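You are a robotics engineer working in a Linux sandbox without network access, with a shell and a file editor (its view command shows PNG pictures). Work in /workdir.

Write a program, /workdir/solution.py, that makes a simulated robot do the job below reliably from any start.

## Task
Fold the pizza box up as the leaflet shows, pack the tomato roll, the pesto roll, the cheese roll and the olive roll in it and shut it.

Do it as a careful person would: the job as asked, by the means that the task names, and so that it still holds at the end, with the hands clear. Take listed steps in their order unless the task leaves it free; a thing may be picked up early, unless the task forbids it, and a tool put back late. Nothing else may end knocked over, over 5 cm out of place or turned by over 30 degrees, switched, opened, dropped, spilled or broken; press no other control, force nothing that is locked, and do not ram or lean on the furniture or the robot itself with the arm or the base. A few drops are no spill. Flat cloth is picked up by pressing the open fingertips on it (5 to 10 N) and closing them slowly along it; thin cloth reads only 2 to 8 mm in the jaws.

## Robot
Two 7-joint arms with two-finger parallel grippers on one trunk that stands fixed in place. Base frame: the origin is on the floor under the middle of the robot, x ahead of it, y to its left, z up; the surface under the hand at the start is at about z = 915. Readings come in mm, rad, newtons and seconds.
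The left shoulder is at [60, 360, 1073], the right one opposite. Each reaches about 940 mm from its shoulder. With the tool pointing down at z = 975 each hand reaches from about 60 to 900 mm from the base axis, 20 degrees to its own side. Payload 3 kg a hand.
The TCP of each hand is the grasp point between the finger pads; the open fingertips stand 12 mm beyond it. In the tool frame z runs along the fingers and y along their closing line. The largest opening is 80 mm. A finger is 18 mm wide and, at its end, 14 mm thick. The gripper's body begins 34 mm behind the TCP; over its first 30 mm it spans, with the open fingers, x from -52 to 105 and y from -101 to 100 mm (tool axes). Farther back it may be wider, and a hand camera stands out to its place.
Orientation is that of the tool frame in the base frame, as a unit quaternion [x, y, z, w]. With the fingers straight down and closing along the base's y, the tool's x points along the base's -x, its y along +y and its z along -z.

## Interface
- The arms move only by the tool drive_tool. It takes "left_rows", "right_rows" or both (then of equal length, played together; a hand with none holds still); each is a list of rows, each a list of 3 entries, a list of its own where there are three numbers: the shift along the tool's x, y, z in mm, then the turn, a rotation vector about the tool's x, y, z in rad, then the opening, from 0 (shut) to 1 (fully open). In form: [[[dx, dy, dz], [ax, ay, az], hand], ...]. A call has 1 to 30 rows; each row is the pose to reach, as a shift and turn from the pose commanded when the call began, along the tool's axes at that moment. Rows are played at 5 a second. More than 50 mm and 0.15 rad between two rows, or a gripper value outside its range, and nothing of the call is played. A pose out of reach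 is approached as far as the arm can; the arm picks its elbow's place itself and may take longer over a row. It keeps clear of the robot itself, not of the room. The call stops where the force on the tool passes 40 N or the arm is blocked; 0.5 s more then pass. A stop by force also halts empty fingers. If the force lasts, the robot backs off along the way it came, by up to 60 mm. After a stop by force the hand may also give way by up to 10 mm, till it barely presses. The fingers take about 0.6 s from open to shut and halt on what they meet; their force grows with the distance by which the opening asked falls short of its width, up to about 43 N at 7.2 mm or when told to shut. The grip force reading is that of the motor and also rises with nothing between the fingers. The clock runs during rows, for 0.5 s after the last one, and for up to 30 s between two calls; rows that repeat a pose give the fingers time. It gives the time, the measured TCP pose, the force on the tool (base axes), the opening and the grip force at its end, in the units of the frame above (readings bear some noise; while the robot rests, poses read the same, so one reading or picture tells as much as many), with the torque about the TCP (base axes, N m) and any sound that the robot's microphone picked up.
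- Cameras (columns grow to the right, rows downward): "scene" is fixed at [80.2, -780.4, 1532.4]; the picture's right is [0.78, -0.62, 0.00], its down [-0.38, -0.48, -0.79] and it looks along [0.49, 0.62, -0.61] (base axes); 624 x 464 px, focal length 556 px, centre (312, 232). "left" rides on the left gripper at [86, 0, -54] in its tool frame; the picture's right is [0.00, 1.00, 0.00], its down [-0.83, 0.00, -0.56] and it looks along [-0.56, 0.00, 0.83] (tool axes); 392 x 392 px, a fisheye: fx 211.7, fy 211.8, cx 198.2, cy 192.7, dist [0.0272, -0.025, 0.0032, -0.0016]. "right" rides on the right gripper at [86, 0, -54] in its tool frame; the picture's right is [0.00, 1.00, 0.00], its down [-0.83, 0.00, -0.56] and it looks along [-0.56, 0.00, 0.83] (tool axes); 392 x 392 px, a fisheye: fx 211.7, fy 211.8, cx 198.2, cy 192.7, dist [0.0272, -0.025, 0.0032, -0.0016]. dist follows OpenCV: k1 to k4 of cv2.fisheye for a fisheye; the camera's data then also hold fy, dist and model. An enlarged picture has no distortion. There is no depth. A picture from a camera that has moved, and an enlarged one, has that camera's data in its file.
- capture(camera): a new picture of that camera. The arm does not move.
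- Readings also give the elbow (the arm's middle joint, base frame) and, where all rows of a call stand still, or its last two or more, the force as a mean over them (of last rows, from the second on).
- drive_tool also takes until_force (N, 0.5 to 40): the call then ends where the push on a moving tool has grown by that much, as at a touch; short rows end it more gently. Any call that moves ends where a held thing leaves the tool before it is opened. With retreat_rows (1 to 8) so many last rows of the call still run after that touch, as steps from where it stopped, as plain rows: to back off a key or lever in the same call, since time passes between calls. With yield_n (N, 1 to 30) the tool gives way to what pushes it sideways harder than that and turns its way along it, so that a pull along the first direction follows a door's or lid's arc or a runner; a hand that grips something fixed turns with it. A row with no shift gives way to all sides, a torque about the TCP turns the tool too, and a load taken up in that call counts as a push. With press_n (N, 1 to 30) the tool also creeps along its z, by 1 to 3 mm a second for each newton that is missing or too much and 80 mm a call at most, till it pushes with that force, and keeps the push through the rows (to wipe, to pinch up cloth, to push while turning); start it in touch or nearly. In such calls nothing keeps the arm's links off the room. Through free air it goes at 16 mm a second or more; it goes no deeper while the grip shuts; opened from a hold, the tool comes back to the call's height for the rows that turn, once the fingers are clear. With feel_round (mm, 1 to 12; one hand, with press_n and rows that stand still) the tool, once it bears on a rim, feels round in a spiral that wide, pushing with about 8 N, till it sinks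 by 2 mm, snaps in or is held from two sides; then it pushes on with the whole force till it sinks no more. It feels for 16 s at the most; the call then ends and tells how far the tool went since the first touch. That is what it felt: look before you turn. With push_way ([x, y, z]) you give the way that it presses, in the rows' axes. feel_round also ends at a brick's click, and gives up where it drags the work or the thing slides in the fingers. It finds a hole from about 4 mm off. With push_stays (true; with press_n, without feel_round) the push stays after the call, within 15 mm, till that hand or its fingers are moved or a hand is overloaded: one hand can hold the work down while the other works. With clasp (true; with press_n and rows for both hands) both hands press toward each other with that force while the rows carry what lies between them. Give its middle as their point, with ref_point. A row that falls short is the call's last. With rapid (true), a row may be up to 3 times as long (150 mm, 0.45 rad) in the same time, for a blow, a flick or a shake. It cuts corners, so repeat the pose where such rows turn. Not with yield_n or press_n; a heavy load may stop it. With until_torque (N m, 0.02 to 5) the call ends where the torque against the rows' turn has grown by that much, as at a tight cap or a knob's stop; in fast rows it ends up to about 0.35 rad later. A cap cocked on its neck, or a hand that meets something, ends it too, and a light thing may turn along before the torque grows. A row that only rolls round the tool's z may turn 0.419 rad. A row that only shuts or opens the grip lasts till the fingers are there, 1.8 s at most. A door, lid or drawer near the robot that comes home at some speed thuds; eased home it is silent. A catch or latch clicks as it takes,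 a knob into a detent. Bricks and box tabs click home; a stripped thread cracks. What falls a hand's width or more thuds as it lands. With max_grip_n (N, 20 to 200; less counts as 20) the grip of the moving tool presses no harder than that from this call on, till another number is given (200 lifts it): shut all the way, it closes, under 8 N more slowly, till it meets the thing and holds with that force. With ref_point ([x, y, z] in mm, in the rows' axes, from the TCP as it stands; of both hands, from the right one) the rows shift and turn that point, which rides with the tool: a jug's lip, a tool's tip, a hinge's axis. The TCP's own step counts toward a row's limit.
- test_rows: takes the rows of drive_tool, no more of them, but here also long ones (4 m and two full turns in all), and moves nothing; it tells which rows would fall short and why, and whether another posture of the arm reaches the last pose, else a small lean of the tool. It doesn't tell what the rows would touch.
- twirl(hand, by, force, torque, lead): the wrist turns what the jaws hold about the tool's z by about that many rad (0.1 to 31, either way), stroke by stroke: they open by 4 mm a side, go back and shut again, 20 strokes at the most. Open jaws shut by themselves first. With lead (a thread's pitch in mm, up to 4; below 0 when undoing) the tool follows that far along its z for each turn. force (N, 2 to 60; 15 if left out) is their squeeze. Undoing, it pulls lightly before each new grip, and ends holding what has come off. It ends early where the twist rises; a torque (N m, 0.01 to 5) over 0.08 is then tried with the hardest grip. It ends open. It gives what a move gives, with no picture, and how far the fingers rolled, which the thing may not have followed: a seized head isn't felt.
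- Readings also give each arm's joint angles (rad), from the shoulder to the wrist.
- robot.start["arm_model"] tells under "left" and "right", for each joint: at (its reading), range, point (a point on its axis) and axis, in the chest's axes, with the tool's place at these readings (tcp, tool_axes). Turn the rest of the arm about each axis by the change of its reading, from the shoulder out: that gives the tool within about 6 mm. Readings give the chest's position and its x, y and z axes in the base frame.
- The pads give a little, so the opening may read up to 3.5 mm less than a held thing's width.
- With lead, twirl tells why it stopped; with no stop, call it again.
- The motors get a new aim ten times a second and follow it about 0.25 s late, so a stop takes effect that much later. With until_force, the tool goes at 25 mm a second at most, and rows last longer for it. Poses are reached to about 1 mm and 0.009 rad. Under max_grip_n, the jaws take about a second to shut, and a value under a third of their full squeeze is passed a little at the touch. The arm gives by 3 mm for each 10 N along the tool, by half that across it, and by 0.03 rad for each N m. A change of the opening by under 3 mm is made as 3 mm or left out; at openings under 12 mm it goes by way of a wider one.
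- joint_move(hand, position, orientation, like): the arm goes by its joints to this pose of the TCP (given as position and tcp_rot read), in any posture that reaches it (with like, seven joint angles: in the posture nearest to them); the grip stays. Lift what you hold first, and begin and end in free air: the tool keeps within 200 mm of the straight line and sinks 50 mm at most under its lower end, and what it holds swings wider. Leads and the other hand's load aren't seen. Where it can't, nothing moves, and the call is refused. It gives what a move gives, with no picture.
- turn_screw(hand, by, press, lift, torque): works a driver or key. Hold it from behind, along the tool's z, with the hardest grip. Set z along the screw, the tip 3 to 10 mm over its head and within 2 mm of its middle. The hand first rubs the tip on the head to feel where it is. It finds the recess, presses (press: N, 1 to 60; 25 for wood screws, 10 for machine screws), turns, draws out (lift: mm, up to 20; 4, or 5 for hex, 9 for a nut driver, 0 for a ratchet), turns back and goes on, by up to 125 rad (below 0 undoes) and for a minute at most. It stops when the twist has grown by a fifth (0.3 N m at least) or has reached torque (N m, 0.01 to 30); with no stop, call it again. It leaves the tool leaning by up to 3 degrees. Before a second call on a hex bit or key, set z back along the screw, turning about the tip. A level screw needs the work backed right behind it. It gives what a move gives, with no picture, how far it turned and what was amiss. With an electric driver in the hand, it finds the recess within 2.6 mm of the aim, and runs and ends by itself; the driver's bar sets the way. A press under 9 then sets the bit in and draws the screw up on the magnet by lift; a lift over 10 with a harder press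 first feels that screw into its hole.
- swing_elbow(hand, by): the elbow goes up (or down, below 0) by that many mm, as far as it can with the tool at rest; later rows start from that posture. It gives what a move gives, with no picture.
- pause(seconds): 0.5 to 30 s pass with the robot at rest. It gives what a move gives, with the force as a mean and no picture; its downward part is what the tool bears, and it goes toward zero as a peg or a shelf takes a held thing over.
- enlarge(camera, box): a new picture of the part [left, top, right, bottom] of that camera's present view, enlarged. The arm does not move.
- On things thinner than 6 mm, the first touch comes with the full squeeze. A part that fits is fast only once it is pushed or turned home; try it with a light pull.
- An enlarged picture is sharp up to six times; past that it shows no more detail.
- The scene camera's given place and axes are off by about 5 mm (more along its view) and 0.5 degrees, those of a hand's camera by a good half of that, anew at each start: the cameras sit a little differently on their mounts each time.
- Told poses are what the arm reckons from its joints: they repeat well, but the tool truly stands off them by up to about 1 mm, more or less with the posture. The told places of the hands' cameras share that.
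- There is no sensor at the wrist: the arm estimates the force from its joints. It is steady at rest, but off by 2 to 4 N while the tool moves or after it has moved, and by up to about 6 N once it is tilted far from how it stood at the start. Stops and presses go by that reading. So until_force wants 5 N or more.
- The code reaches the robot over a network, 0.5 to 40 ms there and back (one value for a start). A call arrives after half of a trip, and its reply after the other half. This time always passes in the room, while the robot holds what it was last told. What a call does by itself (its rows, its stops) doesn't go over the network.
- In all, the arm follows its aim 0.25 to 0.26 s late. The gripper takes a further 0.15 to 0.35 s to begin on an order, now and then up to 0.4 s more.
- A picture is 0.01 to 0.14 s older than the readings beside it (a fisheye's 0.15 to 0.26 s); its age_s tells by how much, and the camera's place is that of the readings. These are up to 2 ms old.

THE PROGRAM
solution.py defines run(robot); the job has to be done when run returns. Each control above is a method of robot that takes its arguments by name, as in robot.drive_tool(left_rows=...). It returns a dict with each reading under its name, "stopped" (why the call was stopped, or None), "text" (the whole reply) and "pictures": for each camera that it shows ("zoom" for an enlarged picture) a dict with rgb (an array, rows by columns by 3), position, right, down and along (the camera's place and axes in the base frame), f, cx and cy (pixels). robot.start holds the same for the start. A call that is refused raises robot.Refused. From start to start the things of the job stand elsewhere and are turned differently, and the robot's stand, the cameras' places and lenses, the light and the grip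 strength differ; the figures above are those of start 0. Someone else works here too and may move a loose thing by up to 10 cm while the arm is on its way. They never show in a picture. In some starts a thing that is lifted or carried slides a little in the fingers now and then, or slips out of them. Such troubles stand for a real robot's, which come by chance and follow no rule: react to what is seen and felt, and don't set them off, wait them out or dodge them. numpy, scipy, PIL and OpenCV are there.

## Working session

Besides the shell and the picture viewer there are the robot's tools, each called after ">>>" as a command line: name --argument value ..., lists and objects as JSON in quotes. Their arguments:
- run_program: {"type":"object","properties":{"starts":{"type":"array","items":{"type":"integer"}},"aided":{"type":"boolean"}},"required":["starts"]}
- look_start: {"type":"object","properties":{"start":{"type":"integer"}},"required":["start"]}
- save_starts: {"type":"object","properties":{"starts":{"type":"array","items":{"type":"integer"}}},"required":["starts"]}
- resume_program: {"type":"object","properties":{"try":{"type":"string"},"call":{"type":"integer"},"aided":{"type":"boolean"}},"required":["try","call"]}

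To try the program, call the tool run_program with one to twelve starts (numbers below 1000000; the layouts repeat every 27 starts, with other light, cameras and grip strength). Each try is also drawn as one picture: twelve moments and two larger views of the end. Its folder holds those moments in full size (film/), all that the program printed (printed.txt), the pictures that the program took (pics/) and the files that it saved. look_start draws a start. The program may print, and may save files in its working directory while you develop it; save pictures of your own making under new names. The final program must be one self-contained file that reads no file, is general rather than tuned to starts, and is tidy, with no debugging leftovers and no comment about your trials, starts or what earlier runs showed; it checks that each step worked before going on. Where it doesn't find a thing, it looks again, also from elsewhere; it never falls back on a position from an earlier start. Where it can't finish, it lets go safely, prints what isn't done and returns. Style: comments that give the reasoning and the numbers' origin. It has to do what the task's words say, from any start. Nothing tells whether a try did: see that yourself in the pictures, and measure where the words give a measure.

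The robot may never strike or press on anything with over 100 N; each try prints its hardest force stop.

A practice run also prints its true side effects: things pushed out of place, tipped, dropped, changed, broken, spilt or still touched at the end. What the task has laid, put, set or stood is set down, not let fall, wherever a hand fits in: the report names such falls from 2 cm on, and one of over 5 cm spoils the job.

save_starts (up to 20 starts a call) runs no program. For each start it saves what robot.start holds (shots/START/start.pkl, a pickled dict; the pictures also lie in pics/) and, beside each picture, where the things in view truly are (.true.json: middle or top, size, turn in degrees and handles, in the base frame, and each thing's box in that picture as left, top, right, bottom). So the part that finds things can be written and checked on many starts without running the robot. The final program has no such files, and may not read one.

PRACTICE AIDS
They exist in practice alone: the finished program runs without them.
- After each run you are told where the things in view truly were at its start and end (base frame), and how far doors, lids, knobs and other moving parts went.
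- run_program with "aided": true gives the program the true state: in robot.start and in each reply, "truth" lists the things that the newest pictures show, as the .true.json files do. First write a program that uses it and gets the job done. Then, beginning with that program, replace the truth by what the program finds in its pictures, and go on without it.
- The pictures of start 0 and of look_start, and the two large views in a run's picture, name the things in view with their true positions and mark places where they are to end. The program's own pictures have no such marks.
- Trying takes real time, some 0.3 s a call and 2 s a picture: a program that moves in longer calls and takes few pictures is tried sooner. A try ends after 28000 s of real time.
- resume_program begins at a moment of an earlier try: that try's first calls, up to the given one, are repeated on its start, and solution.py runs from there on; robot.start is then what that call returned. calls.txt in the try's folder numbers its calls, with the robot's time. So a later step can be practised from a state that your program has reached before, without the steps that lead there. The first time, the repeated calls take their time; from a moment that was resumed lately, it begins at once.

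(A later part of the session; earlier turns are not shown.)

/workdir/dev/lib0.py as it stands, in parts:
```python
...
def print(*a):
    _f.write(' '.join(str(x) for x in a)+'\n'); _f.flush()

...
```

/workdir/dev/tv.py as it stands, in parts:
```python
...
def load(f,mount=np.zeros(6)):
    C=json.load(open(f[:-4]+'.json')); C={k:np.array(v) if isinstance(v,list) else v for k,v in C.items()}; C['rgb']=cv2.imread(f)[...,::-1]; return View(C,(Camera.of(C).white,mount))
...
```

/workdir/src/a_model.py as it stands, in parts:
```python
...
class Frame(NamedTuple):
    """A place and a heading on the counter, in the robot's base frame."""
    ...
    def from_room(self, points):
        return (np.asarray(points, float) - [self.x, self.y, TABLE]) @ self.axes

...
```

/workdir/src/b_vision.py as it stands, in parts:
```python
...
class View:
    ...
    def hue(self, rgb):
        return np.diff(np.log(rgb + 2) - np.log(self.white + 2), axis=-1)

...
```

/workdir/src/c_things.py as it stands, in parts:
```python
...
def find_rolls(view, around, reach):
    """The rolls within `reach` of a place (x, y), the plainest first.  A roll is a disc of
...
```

```bash
cd /workdir && grep -h "heard" runs/05[0-2]_start*/log.txt | sed -E 's/^ +(m[0-9]+ [a-z_]+:[0-9]+).*(\[.heard.*)/\1 \2/' | cut -c1-150; grep -h "pinch_back_ear:1082" runs/050_start0/log.txt runs/052_start7/log.txt | cut -c1-150; cat > /tmp/t.py <<'E'
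exec(open('/workdir/dev/tv.py').read())
fs=sorted(glob.glob('runs/051_start0/pics/*left.png'))[1:]
box=Frame(528,-163.5,180)
for f in fs[:9]:
    v=load(f,np.array([-3,-2.8,3.1,-.4,.1,.1])); v.white=load('runs/047_start0/pics/000_left.png').white; t=time.time()
    r=find_rolls(v,[560,-30],300); print(f[-12:],v.lens['position'].round(),[(box.from_room([*x.place,915])[:2].round().tolist(),x.hue.round(2).tolist()) for x in r],round(time.time()-t,2))
E
python3 /tmp/t.py
```

```text
m151 seat_tabs:1060 ['heard: click, click']
m153 seat_tabs:1060 ['heard: click, click']
m156 seat_tabs:1060 ['heard: click, click']
    m165 pinch_back_ear:1082 t294 R [78.1 61.2 11.9] e [ 0.1  0.2 -0.1] F [ 1.2  0.6 -0.3] w 22.1 g 0.9  
    m170 pinch_back_ear:1082 t307 R [-78.9  61.8  11.7] e [-0.9  0.8 -0.3] F [-1.9  2.4  0.9] w 20.5 g 1.7  
    m170 pinch_back_ear:1082 t305 R [77.9 60.9 12. ] e [-0.1 -0.1 -0. ] F [ 3.1  2.1 -0.7] w 22.0 g 1.2  
    m175 pinch_back_ear:1082 t318 R [-78.6  61.   11.4] e [-0.6  0.  -0.6] F [ 0.8  1.7 -1. ] w 22.1 g 0.8  
285_left.png [ 573.    5. 1061.] [([-26.0, -224.0], [-0.39, -1.12]), ([-108.0, -228.0], [-0.56, -0.8]), ([-22.0, -310.0], [-0.41, -0.77])] 0.62
294_left.png [ 500. -259. 1100.] [([-32.0, 33.0], [-0.55, -0.78])] 0.57
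297_left.png [ 570.  209. 1062.] [([-103.0, -314.0], [-0.31, -0.9]), ([-21.0, -312.0], [-0.39, -0.74]), ([-24.0, -228.0], [-0.38, -1.12])] 0.61
307_left.png [ 434. -138. 1101.] [([34.0, 35.0], [-0.29, -0.9]), ([-31.0, 32.0], [-0.58, -0.83])] 0.57
310_left.png [ 490.  123. 1061.] [([-21.0, -228.0], [-0.4, -1.16]), ([-19.0, -308.0], [-0.4, -0.74])] 0.64
320_left.png [ 500.  -71. 1101.] [([-32.0, -31.0], [-0.4, -1.18]), ([33.0, 32.0], [-0.28, -0.88]), ([-31.0, 29.0], [-0.54, -0.82])] 0.58
323_left.png [ 487.   83. 1061.] [([-20.0, -308.0], [-0.41, -0.76])] 0.56
332_left.png [ 434. -193. 1101.] [([-32.0, -29.0], [-0.44, -1.14]), ([31.0, -33.0], [-0.41, -0.74]), ([-31.0, 32.0], [-0.55, -0.78]), ([33.0, 35.0], [-0.29, -0.87])] 0.58
```

```bash
cd /workdir && ls && wc -l src/* dev/*.py
```

```text
bak
dev
geo.py
pics
runs
shots
solution.py
src
start0
   150 src/a_model.py
   195 src/b_vision.py
    62 src/c_things.py
   121 src/d_arms.py
   768 src/e_job.py
    10 dev/cd.py
    15 dev/col.py
    88 dev/dbg.py
    17 dev/dry.py
    31 dev/dry2.py
    19 dev/e1.py
    30 dev/e10.py
    36 dev/e11.py
    40 dev/e12.py
    20 dev/e13.py
    29 dev/e14.py
    22 dev/e15.py
     3 dev/e16.py
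     4 dev/e17.py
     9 dev/e18.py
     7 dev/e19.py
    35 dev/e2.py
     5 dev/e20.py
     6 dev/e21.py
     8 dev/e21d.py
     4 dev/e22.py
    15 dev/e23.py
    18 dev/e24.py
    21 dev/e3.py
    18 dev/e4.py
    30 dev/e5.py
    33 dev/e6.py
    23 dev/e7.py
    24 dev/e8.py
    28 dev/e9.py
     9 dev/ed.py
    79 dev/fake.py
    10 dev/grid.py
    78 dev/lib0.py
    13 dev/mk.py
    21 dev/rect.py
   109 dev/s2.py
   106 dev/s3.py
    16 dev/sheet.py
   113 dev/steps.py
    13 dev/t1.py
    15 dev/t2.py
    11 dev/t3.py
    14 dev/tv.py
  2551 total
```

```bash
cd /workdir && cat src/a_model.py src/d_arms.py
```

```text
"""Fold a pizza box up from its flat blank, pack four rolls in it and shut it.

Folded card springs back to a little over half of the angle it was bent to, so every
panel is bent well past its final angle.  One hand holds the box while the other folds.

All poses are written in the box's frame, in mm and degrees: the origin is on the counter
under the middle of the base, u points to the side nearer the robot, v points to the lid
(the robot's right) and z points up.  The hand cameras tell where that frame is.
"""
from typing import NamedTuple

import cv2
import numpy as np
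from scipy.optimize import least_squares, linear_sum_assignment
from scipy.spatial.transform import Rotation


class Trouble(Exception):
    """A step has not worked; the text tells what was seen or felt."""


# ------------------------------------------------------------------------------ geometry

TABLE = 915.0    # height of the counter, from the task
X, Y, Z = np.eye(3)


def turn(axis, degrees):
    return Rotation.from_rotvec(np.radians(degrees) * np.asarray(axis, float)).as_matrix()


def ray(degrees):
    """Unit vector of a plane, at an angle to its first axis."""
    return np.array([np.cos(np.radians(degrees)), np.sin(np.radians(degrees))])


def unit(vectors):
    return vectors / np.maximum(np.linalg.norm(vectors, axis=-1, keepdims=True), 1e-9)


def wrap(degrees):
    return (degrees + 180) % 360 - 180


def span(first, last, step):
    """Even steps of at most `step` from first to last, both included."""
    return np.linspace(first, last, int(np.ceil(abs(last - first) / step - 1e-9)) + 1)


class Frame(NamedTuple):
    """A place and a heading on the counter, in the robot's base frame."""
    x: float
    y: float
    yaw: float

    @property
    def axes(self):
        return turn(Z, self.yaw)

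    def to_room(self, points):
        return np.asarray(points, float) @ self.axes.T + [self.x, self.y, TABLE]

    def from_room(self, points):
        return (np.asarray(points, float) - [self.x, self.y, TABLE]) @ self.axes

    def moved(self, u, v, yaw=0.0):
        return Frame(*self.to_room([u, v, 0])[:2], self.yaw + yaw)


# ------------------------------------------------------------------------------- the box
# Sizes are those of the die-cut blank, measured in rectified pictures to about 0.5 mm.

MID = 1.5        # half the card's thickness: the creases hinge at this height
SIDE = 86.5      # u of the side creases
END = 91.5       # v of the back crease, -v of the front crease
EAR = 88.0       # v of the ears' creases
WALL = 48.0      # from crease to crease up the front and back walls
WALL_TOP = 7.0   # the strip between the front wall and the inner wall
INNER = 47.5     # the inner wall, with its tabs
LID = 173.0      # from the lid's crease to the flap's
WING = 81.5      # u of the wings' creases
FLAP = 39.0      # depth of the flap and the wings
LID_ROOT = END + WALL
LID_END = LID_ROOT + LID
NEAR, FAR, BACK, FRONT = 1, -1, 1, -1    # signs of u and v


def cut_panels():
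    """name: (parent, way out from the crease, the crease's distance that way, outline)."""
    def strip(*half):
        return [*half, *[(-u, v) for u, v in half[::-1]]]

    top, inner, foot = -LID_ROOT - np.cumsum([0, WALL_TOP, INNER])
    panels = {
        "base": (None, X, 0, strip((SIDE, -END), (SIDE, END))),
        "front": ("base", -Y, END, strip((87, -END), (87, top))),
        "top": ("front", -Y, -top, strip((84, top), (84, inner))),
        "inner": ("top", -Y, -inner, strip((82.5, inner), (80, foot + 2.5), (64, foot + 2.5),
                                           (61, foot), (32, foot), (29, foot + 2.5))),
        "back": ("base", Y, END, strip((86, END), (86, LID_ROOT))),
        "lid": ("back", Y, LID_ROOT, strip((WING, LID_ROOT), (WING, LID_END))),
        "flap": ("lid", Y, LID_END, strip((77, LID_END), (65, LID_END + FLAP))),
    }
    wing = [(145, 0), (147, 9), (153, 17), (162, 24), (175, 32), (190, 39), (290, 39), (305, 0)]
    for s in NEAR, FAR:
        side = [(SIDE, -EAR), (134, -EAR), (134, EAR), (SIDE, EAR)]
        panels["side", s] = ("base", s * X, SIDE, [(s * u, v) for u, v in side])
        panels["wing", s] = ("lid", s * X, WING, [(s * (WING + h), v) for v, h in wing])
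        for t, end in (BACK, 142), (FRONT, 146):
            ear = [(89, EAR), (89, end), (122.5, end), (132.5, end - 20), (132.5, EAR)]
            panels["ear", s, t] = (("side", s), t * Y, EAR, [(s * u, t * v) for u, v in ear])
    return panels


PANELS = cut_panels()


def rim_of(outline, pitch=6.0):
    """Points round an outline in the card's middle plane, with the outline's direction."""
    corners = np.c_[outline, np.full(len(outline), MID)]
    points, along = [], []
    for a, b in zip(corners, np.roll(corners, -1, 0)):
        count = max(1, round(np.linalg.norm(b - a) / pitch))
        points += [a + (b - a) * (i + 0.5) / count for i in range(count)]
        along += [unit(b - a)] * count
    return np.array(points), np.array(along)


RIMS = {name: rim_of(panel[3]) for name, panel in PANELS.items()}


def folded(angles):
    """Turn and shift that take each panel from the flat blank to these crease angles."""
    places = {None: (np.eye(3), np.zeros(3))}
    for name, (parent, out, distance, _) in PANELS.items():
        axes, shift = places[parent]
        fold, hinge = turn(np.cross(out, Z), angles.get(name, 0)), out * distance + MID * Z
        places[name] = (axes @ fold, shift + axes @ (hinge - fold @ hinge))
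    del places[None]
    return places


def rim_points(angles):
    """All rim points of the folded box, the rims' directions and the panels' normals."""
    parts = [(RIMS[name][0] @ axes.T + shift, RIMS[name][1] @ axes.T,
              np.tile(axes[:, 2], (len(RIMS[name][0]), 1)))
             for name, (axes, shift) in folded(angles).items()]
    return [np.vstack(column) for column in zip(*parts)]


# ---------------------------------------------------------------------------------- arms

BEYOND = 12.0    # the fingertips end this far beyond the TCP
FINGER = 15.0    # a fingertip's thickness, pad and backing
HALF = 9.0       # half a fingertip's width
OPEN = 80.0
SHOULDERS = {"left": np.array([60, 360, 1073]), "right": np.array([60, -360, 1073])}
CAMERA = np.array([86, 0, -54 - BEYOND])    # from the fingertips, in the tool's axes
# The wrist's centre lies 207 mm behind the TCP and 88 mm off the tool's axis (arm model).  The
# elbow is straight when it is 717 mm from the shoulder and folded shut at 200 mm.
STRETCH = (228, 700)
# The robot's words for two stops: at a touch, and where jaws that held something close further.
TOUCHED, GAVE_WAY = "as much as was asked", "held thing left the tool"


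class Pose(NamedTuple):
    """A hand's pose: the point between its fingertips' ends, its axes and its opening in mm."""
    tip: np.ndarray
    axes: np.ndarray
    gap: float

    def shifted(self, u=0.0, v=0.0, z=0.0):
        return self._replace(tip=np.add(self.tip, [u, v, z]))

    def opened(self, gap):
        return self._replace(gap=gap)

    def turned(self, axis, degrees, about):
        rotation = turn(axis, degrees)
        return Pose(about + rotation @ np.subtract(self.tip, about), rotation @ self.axes, self.gap)


def down(heading=0.0):
    """Fingers straight down.  At heading 0 they close along v, with the camera on the u side."""
    return turn(Z, heading) @ np.diag([1.0, -1.0, -1.0])


def stretch(hand, frame, pose):
    """Distance from the shoulder to the wrist's centre."""
    along = frame.axes @ pose.axes[:, 2]
    to_shoulder = SHOULDERS[hand] - frame.to_room(pose.tip) + (207 + BEYOND) * along
    axial = to_shoulder @ along
    return np.hypot(axial, np.linalg.norm(to_shoulder - axial * along) - 88)


def strain(hand, frame, poses):
    """By how many mm the worst of these poses is too far from the shoulder, or too near."""
    reaches = [stretch(hand, frame, pose) for pose in poses]
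    return max([0] + [max(STRETCH[0] - reach, reach - STRETCH[1]) for reach in reaches])


class Arms:
    """Plays lists of poses, given in some frame, as the relative rows that drive_tool takes."""

    def __init__(self, robot):
        self.robot, self.reading, self.aim = robot, robot.start, {}
        for hand in SHOULDERS:
            self.aim[hand] = self.measured(hand, min(OPEN, self.width(hand)))

    def width(self, hand):
        return self.reading[hand + "_gripper_width"]

    def measured(self, hand, gap):
        axes = Rotation.from_quat(self.reading[hand + "_tcp_rot"]).as_matrix()
        return Pose(self.reading[hand + "_position"] + BEYOND * axes[:, 2], axes, gap)

    def settle(self, hand):
        """A press shifts the robot's own aim; with the hand at rest in free air that shows."""
        tip = self.measured(hand, 0).tip
        if np.linalg.norm(tip - self.aim[hand].tip) > 2:    # poses are reached to about 1 mm
            self.aim[hand] = self.aim[hand]._replace(tip=tip)

    def pose(self, hand, frame):
        tip, axes, gap = self.aim[hand]
        return Pose(frame.from_room(tip), frame.axes.T @ axes, gap)

    def path(self, hand, frame, poses, step, swing):
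        """Poses in the room, at most `step` mm and `swing` rad apart."""
        path = [self.aim[hand]]
        for pose in poses:
            start, end = path[-1], Pose(frame.to_room(pose.tip), frame.axes @ pose.axes, pose.gap)
            rotation = Rotation.from_matrix(start.axes.T @ end.axes).as_rotvec()
            rows = max(np.linalg.norm(end.tip - start.tip) / step, np.linalg.norm(rotation) / swing)
            for part in span(0, 1, 1 / max(1, rows))[1:]:
                axes = start.axes @ Rotation.from_rotvec(part * rotation).as_matrix()
                path.append(Pose(start.tip + part * (end.tip - start.tip), axes, end.gap))
        return path[1:]

    def row(self, hand, pose):
        tip, axes, _ = self.aim[hand]
        shift = pose.tip - tip - BEYOND * (pose.axes[:, 2] - axes[:, 2])
        return [(axes.T @ shift).tolist(),
                Rotation.from_matrix(axes.T @ pose.axes).as_rotvec().tolist(),
                float(np.clip(pose.gap / OPEN, 0, 1))]

    def move(self, frame, step=40, swing=0.13, hold=0, may_stop=None, **orders):
        """Take the `left` and `right` hands through their poses, then rest for `hold` rows.
        Other orders go to drive_tool.  Returns whether it stopped for the reason `may_stop`;
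        any other stop is trouble."""
        paths = {hand: self.path(hand, frame, orders.pop(hand), step, swing)
                 for hand in SHOULDERS if hand in orders}
        length = max(map(len, paths.values())) + hold
        for first in range(0, length, 30):
            rows = range(first, min(first + 30, length))
            parts = {hand: [path[min(i, len(path) - 1)] for i in rows]
                     for hand, path in paths.items()}
            self.reading = self.robot.drive_tool(
                **{hand + "_rows": [self.row(hand, pose) for pose in part]
                   for hand, part in parts.items()}, **orders)
            self.aim.update({hand: part[-1] for hand, part in parts.items()})
            stop = self.reading["stopped"]
            if not stop and "out of reach" in self.reading["text"]:
                stop = "a pose was out of reach"
            if stop:
                self.aim = {hand: self.measured(hand, aim.gap) for hand, aim in self.aim.items()}
                if may_stop and may_stop in stop:
                    return True
                raise Trouble(stop)
        return False
```

```bash
cd /workdir && cat src/b_vision.py src/c_things.py
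```

```text
# -------------------------------------------------------------------------------- vision
# Hue is (log G/R, log B/G), counted from that of the gripper's white body, which is in every
# hand picture.  It hardly changes with the light: card reads (-0.3, -0.52) and the wooden counter
# (-0.5, -1.05).  Only in deep shade, where card is lit by other card, its hue is deeper.

CARD_HUE, SHADE_HUE, HUE_SPREAD = (-0.30, -0.52), (-0.10, -0.18), (0.14, 0.16)
MOUNT_ERROR = np.array([3, 3, 5, 0.3, 0.3, 0.3])    # mm and degrees, from the task


class Camera(NamedTuple):
    white: np.ndarray    # the colour that it gives the gripper's body in the start's free light
    mount: np.ndarray    # shift and turn by which it sits off its told place, in its own axes

    @classmethod
    def of(cls, picture):
        return cls(np.median(picture["rgb"][365:385, 170:230].reshape(-1, 3), axis=0), np.zeros(6))


class View:
    """A picture of a hand camera."""

    def __init__(self, picture, camera):
        self.lens, (self.white, self.mount) = picture, camera
        self.rgb = picture["rgb"].astype(np.float32)
        self.told_axes = np.column_stack([picture[k] for k in ("right", "down", "along")])

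    def place(self, mount=None):
        mount = self.mount if mount is None else mount
        return (self.lens["position"] + self.told_axes @ mount[:3],
                self.told_axes @ turn(mount[3:], 1))

    def project(self, points, mount=None):
        position, axes = self.place(mount)
        seen = (points - position) @ axes
        off_axis = np.minimum(np.arctan2(np.hypot(seen[..., 0], seen[..., 1]), seen[..., 2]), 1.6)
        radius = off_axis * np.polyval([*self.lens["dist"][::-1], 1], off_axis ** 2)
        return (unit(seen[..., :2]) * radius[..., None] * [self.lens["f"], self.lens["fy"]]
                + [self.lens["cx"], self.lens["cy"]])

    def shows(self, pixels):
        """Whether pixels are inside the lens's circle and above the fingers."""
        x, y = pixels[..., 0], pixels[..., 1]
        inside = np.hypot(x - self.lens["cx"], y - self.lens["cy"]) < 212
        return inside & (x > 6) & (x < 385) & (y > 6) & (y < 243)

    def colour(self, pixels):
        grid = pixels.reshape(len(pixels), -1, 2).astype(np.float32)
        return cv2.remap(self.rgb, grid, None, cv2.INTER_LINEAR).reshape(*pixels.shape[:-1], 3)

    def hue(self, rgb):
        return np.diff(np.log(rgb + 2) - np.log(self.white + 2), axis=-1)

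    def cardness(self, rgb):
        shade = np.interp(rgb[..., :1] / self.white[0], [0.2, 0.35], [1, 0])
        off = (self.hue(rgb) - CARD_HUE - shade * SHADE_HUE) / HUE_SPREAD
        return np.exp(-0.5 * (off ** 2).sum(-1))

    def from_above(self, frame, us, vs, z):
        """The level plane at height z, resampled on a grid: colours, and where it is seen."""
        grid = np.stack([*np.meshgrid(us, vs, indexing="ij"), np.full((len(us), len(vs)), z)], -1)
        pixels = self.project(frame.to_room(grid))
        return self.colour(pixels), self.shows(pixels)


def shadow_of(pixels, shape):
    """Mask of what the box covers, from its rim points' pixels."""
    mask = np.zeros(shape, np.uint8)
    ends = np.cumsum([len(rim[0]) for rim in RIMS.values()])[:-1]
    for outline in np.split(np.round(pixels * 8).astype(np.int32), ends):
        cv2.fillPoly(mask, [outline], 1, shift=3)
    return mask


class Contour:
    """The box's outer contour as a view should show it, matched to the edges it does show."""

    def __init__(self, view, frame, angles, search):
        points, along, normal = rim_points(angles)
        pixels = view.project(frame.to_room(points))
        tangent = unit(view.project(frame.to_room(points + along)) - pixels)
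        out = tangent[:, ::-1] * [1, -1]
        mask = shadow_of(pixels, view.rgb.shape[:2])

        def covered(where):
            x, y = np.clip(np.round(where).astype(int), 0, len(mask) - 1).T
            return mask[y, x].astype(int)

        outward = covered(pixels - 3 * out) - covered(pixels + 3 * out)
        self.index = np.flatnonzero((outward != 0) & view.shows(pixels))
        self.view, self.out = view, (out * outward[:, None])[self.index]
        # Of the card's two faces, the one that stands farther out makes the contour.
        bulge = (view.project(frame.to_room(points + normal)) - pixels)[self.index]
        self.face = MID * np.sign((bulge * self.out).sum(1))[:, None]
        self.edge = self.pixels(frame, points, normal)
        self.clear = np.zeros(len(self.index), bool)
        if len(self.index):
            self.match(tangent[self.index], search)

    def pixels(self, frame, points, normal, mount=None):
        on_face = points[self.index] + self.face * normal[self.index]
        return self.view.project(frame.to_room(on_face), mount)

    def match(self, tangent, search):
        """Across the contour, take the steepest change that has card inside and none outside."""
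        steps = np.arange(-search - 3, search + 3.1, 0.5)
        lines = self.edge[:, None] + steps[:, None] * self.out[:, None]
        rgb = np.mean([self.view.colour(lines + k * tangent[:, None]) for k in span(-2, 2, 1)], 0)
        card = self.view.cardness((rgb[:, :-2] + rgb[:, 1:-1] + rgb[:, 2:]) / 3)
        contrast = np.clip(card[:, :-10] - card[:, 10:], 0, 1)
        slope = np.linalg.norm(np.sqrt(rgb[:, 7:-5]) - np.sqrt(rgb[:, 5:-7]), axis=-1)
        score = contrast * slope
        best = np.clip(score.argmax(1), 1, score.shape[1] - 2)
        rows = np.arange(len(best))[:, None]
        near = best[:, None] + [-1, 0, 1]
        weight = score[rows, near] ** 2 + 1e-9
        self.edge = self.edge + self.out * ((steps[6:-6][near] * weight).sum(1)
                                            / weight.sum(1))[:, None]
        self.clear = contrast[rows[:, 0], best] > 0.3

    def misses(self, frame, points, normal, mount=None):
        """Pixels by which the model stands off the clear edges."""
        off = self.pixels(frame, points, normal, mount) - self.edge
        return (off * self.out).sum(1)[self.clear]


class Fit(NamedTuple):
    frame: Frame
    angles: dict
    mount: np.ndarray
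    share: float    # how much of the expected contour was found in its place
    doubt: float    # mm by which the base's corners might be off, for a pixel of noise


def fit_box(views, frame, angles, free=(), calibrate=False):
    """Fit the box's place to its contour in some views of one camera; with it the angles of
    the `free` creases, and the camera's mount if the views allow to `calibrate`."""
    def unpack(p):
        bent = {**angles, **dict(zip(free, p[3:]))}
        return Frame(*p[:3]), bent, p[-6:] if calibrate else views[0].mount

    def misses(p, contours):
        place, bent, mount = unpack(p)
        points, _, normal = rim_points(bent)
        return np.concatenate([c.misses(place, points, normal, mount) for c in contours])

    def cost(p, contours):
        return np.r_[misses(p, contours), (p - start) / leeway]

    # The leeway only keeps what the views don't show from drifting.
    start = np.r_[frame, [angles.get(name, 0) for name in free], np.zeros(6 * calibrate)]
    leeway = np.r_[20, 20, 10, np.full(len(free), 20), MOUNT_ERROR[:6 * calibrate]]
    p = start
    for search in 12, 6, 3, 3:
        place, bent, mount = unpack(p)
        contours = [Contour(View(v.lens, (v.white, mount)), place, bent, search) for v in views]
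        result = least_squares(cost, p, args=(contours,), loss="cauchy", f_scale=search / 4,
                               x_scale=leeway, max_nfev=8)
        p = result.x
    found = np.sum(np.abs(misses(p, contours)) < 1.5)
    spread = np.diag(np.linalg.inv(result.jac.T @ result.jac + np.diag(leeway ** -2.0)))
    doubt = np.sqrt(spread[:3] @ [1, 1, np.radians(END) ** 2])
    return Fit(*unpack(p), found / max(1, sum(len(c.index) for c in contours)), doubt)


def search_box(view, frame, angles, reach, yaws):
    """Coarse place of the box within `reach` of a guess: where its shape, laid on the counter
    as this view would see it, has card just inside its border and none just outside."""
    cell, half = 4.0, 400
    grid = np.arange(-half - reach, half + reach + 1, cell)
    rgb, seen = view.from_above(frame, grid, grid, 2 * MID)
    card = cv2.medianBlur(view.cardness(rgb).astype(np.float32), 3)
    evidence = ((card - 0.4) * seen).astype(np.float32)
    eye = frame.from_room(view.place()[0])
    best = (-np.inf, frame)
    for yaw in yaws:
        points = rim_points(angles)[0] @ turn(Z, yaw).T
        flat = eye + (points - eye) * ((eye[2] - 2 * MID) / np.maximum(eye[2] - points[:, 2:], 20))
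        size = int(2 * half / cell) + 1
        mask = shadow_of((flat[:, 1::-1] + half) / cell, (size, size)).astype(np.float32)
        score = cv2.matchTemplate(evidence, mask - cv2.blur(mask, (11, 11)), cv2.TM_CCORR)
        _, peak, _, (column, row) = cv2.minMaxLoc(score)
        if peak > best[0]:
            best = (peak, frame.moved(row * cell - reach, column * cell - reach, yaw))
    return best[1]


def gauge_crease(view, frame, angles, name, candidates):
    """The angle of one crease at which the box's shape covers the most card and the least else.
    Of angles that do about equally well, as when the panel stands in front of other card, it is
    the one nearest to that expected."""
    pixels = np.stack(np.meshgrid(*map(np.arange, view.rgb.shape[1::-1])), -1)
    evidence = np.minimum(view.cardness(cv2.blur(view.rgb, (3, 3))) / 0.35 - 1, 1) * view.shows(pixels)
    outlines = [view.project(frame.to_room(rim_points({**angles, name: a})[0])) for a in candidates]
    scores = np.array([(evidence * shadow_of(o, evidence.shape)).sum() for o in outlines])
    return min(candidates[scores > scores.max() - 40], key=lambda a: abs(a - angles[name]))
def find_counter(view, around):
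    """The counter's front edge near a place, as a frame on it whose u points out over the
    drop; None unless it shows along 25 cm.  Wood has little blue; floor and doors are grey."""
    cell, best = 2.0, (125, None)
    us, vs = np.arange(-150, 420, cell), np.arange(-450, 450, cell)
    for yaw in span(172, 188, 0.5):
        line = Frame(around.x, around.y, yaw)
        rgb, seen = view.from_above(line, us, vs, 0.0)
        grey = np.clip((view.hue(rgb)[..., 1] + 0.8) / 0.5, 0, 1)
        rise = ((grey[4:] - grey[:-4]) * (seen[4:] & seen[:-4])).sum(1)
        rise = np.convolve(rise, [0.25, 0.5, 0.25], "same")
        if rise.max() > best[0]:
            best = (rise.max(), line.moved(us[rise.argmax() + 2], 0))
    return best[1]


def free_run(view, counter, start, way):
    """How far along the counter's edge, from v = start, the 23 cm behind that edge are bare
    wood: the v of the first thing in the way, or of the end of what the view shows."""
    vs = start + way * np.arange(0, 260, 4.0)
    rgb, seen = view.from_above(counter, np.arange(-230, -14, 4.0), vs, 0.0)
    foreign = (view.hue(cv2.blur(rgb, (3, 3)))[..., 1] > -0.42) & seen
    blocked = cv2.erode(foreign.astype(np.uint8), np.ones((3, 3))).any(0) | (seen.mean(0) < 0.5)
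    return vs[blocked.argmax() if blocked.any() else -1] - 4 * way


# Hue of each roll's top, filling and dough together, in the order that the task lists them.
FILLINGS = {"tomato": (-0.52, -0.80), "pesto": (-0.30, -0.87),
            "cheese": (-0.36, -1.13), "olive": (-0.38, -0.78)}


class Roll(NamedTuple):
    place: np.ndarray    # x, y in the robot's base frame
    hue: np.ndarray


def find_rolls(view, around, reach):
    """The rolls within `reach` of a place (x, y), the plainest first.  A roll is a disc of
    52 mm whose dough is both brighter and more orange than tin, wood or card all round it."""
    grid = np.arange(-reach - 34, reach + 35.0)
    rgb, seen = view.from_above(Frame(*around[:2], 0), grid, grid, 21.0)    # its shoulder's height
    dough = 2 * np.log(rgb[..., 0] + 8) - np.log(rgb[..., 2] + 8)
    x, y = np.mgrid[-34:35, -34:35]
    radius, sector = np.hypot(x, y), np.floor(np.arctan2(y, x) / (np.pi / 4)) % 8

    def mean(image, region):
        return cv2.filter2D(image.astype(np.float32), -1, (region / region.sum()).astype(np.float32))

    inside, outside = (radius > 17) & (radius < 25), (radius > 27) & (radius < 33)
    steps = np.sort([mean(dough, inside & (sector == k)) - mean(dough, outside & (sector == k))
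                     for k in range(8)], axis=0)
    hue = view.hue(mean(rgb, radius < 18))
    odd = np.min([np.linalg.norm(hue - known, axis=-1) for known in FILLINGS.values()], axis=0)
    contrast = steps.mean(0) * (steps[1] > 0.15) * (odd < 0.17) * (mean(seen, radius < 27) > 0.97)
    rolls = []
    while contrast.max() > 0.7:
        i, j = np.unravel_index(contrast.argmax(), contrast.shape)
        rolls.append(Roll(np.array(around[:2]) + [grid[i], grid[j]], hue[i, j]))
        contrast[np.hypot(*np.meshgrid(grid - grid[i], grid - grid[j], indexing="ij")) < 44] = 0
    return rolls
```

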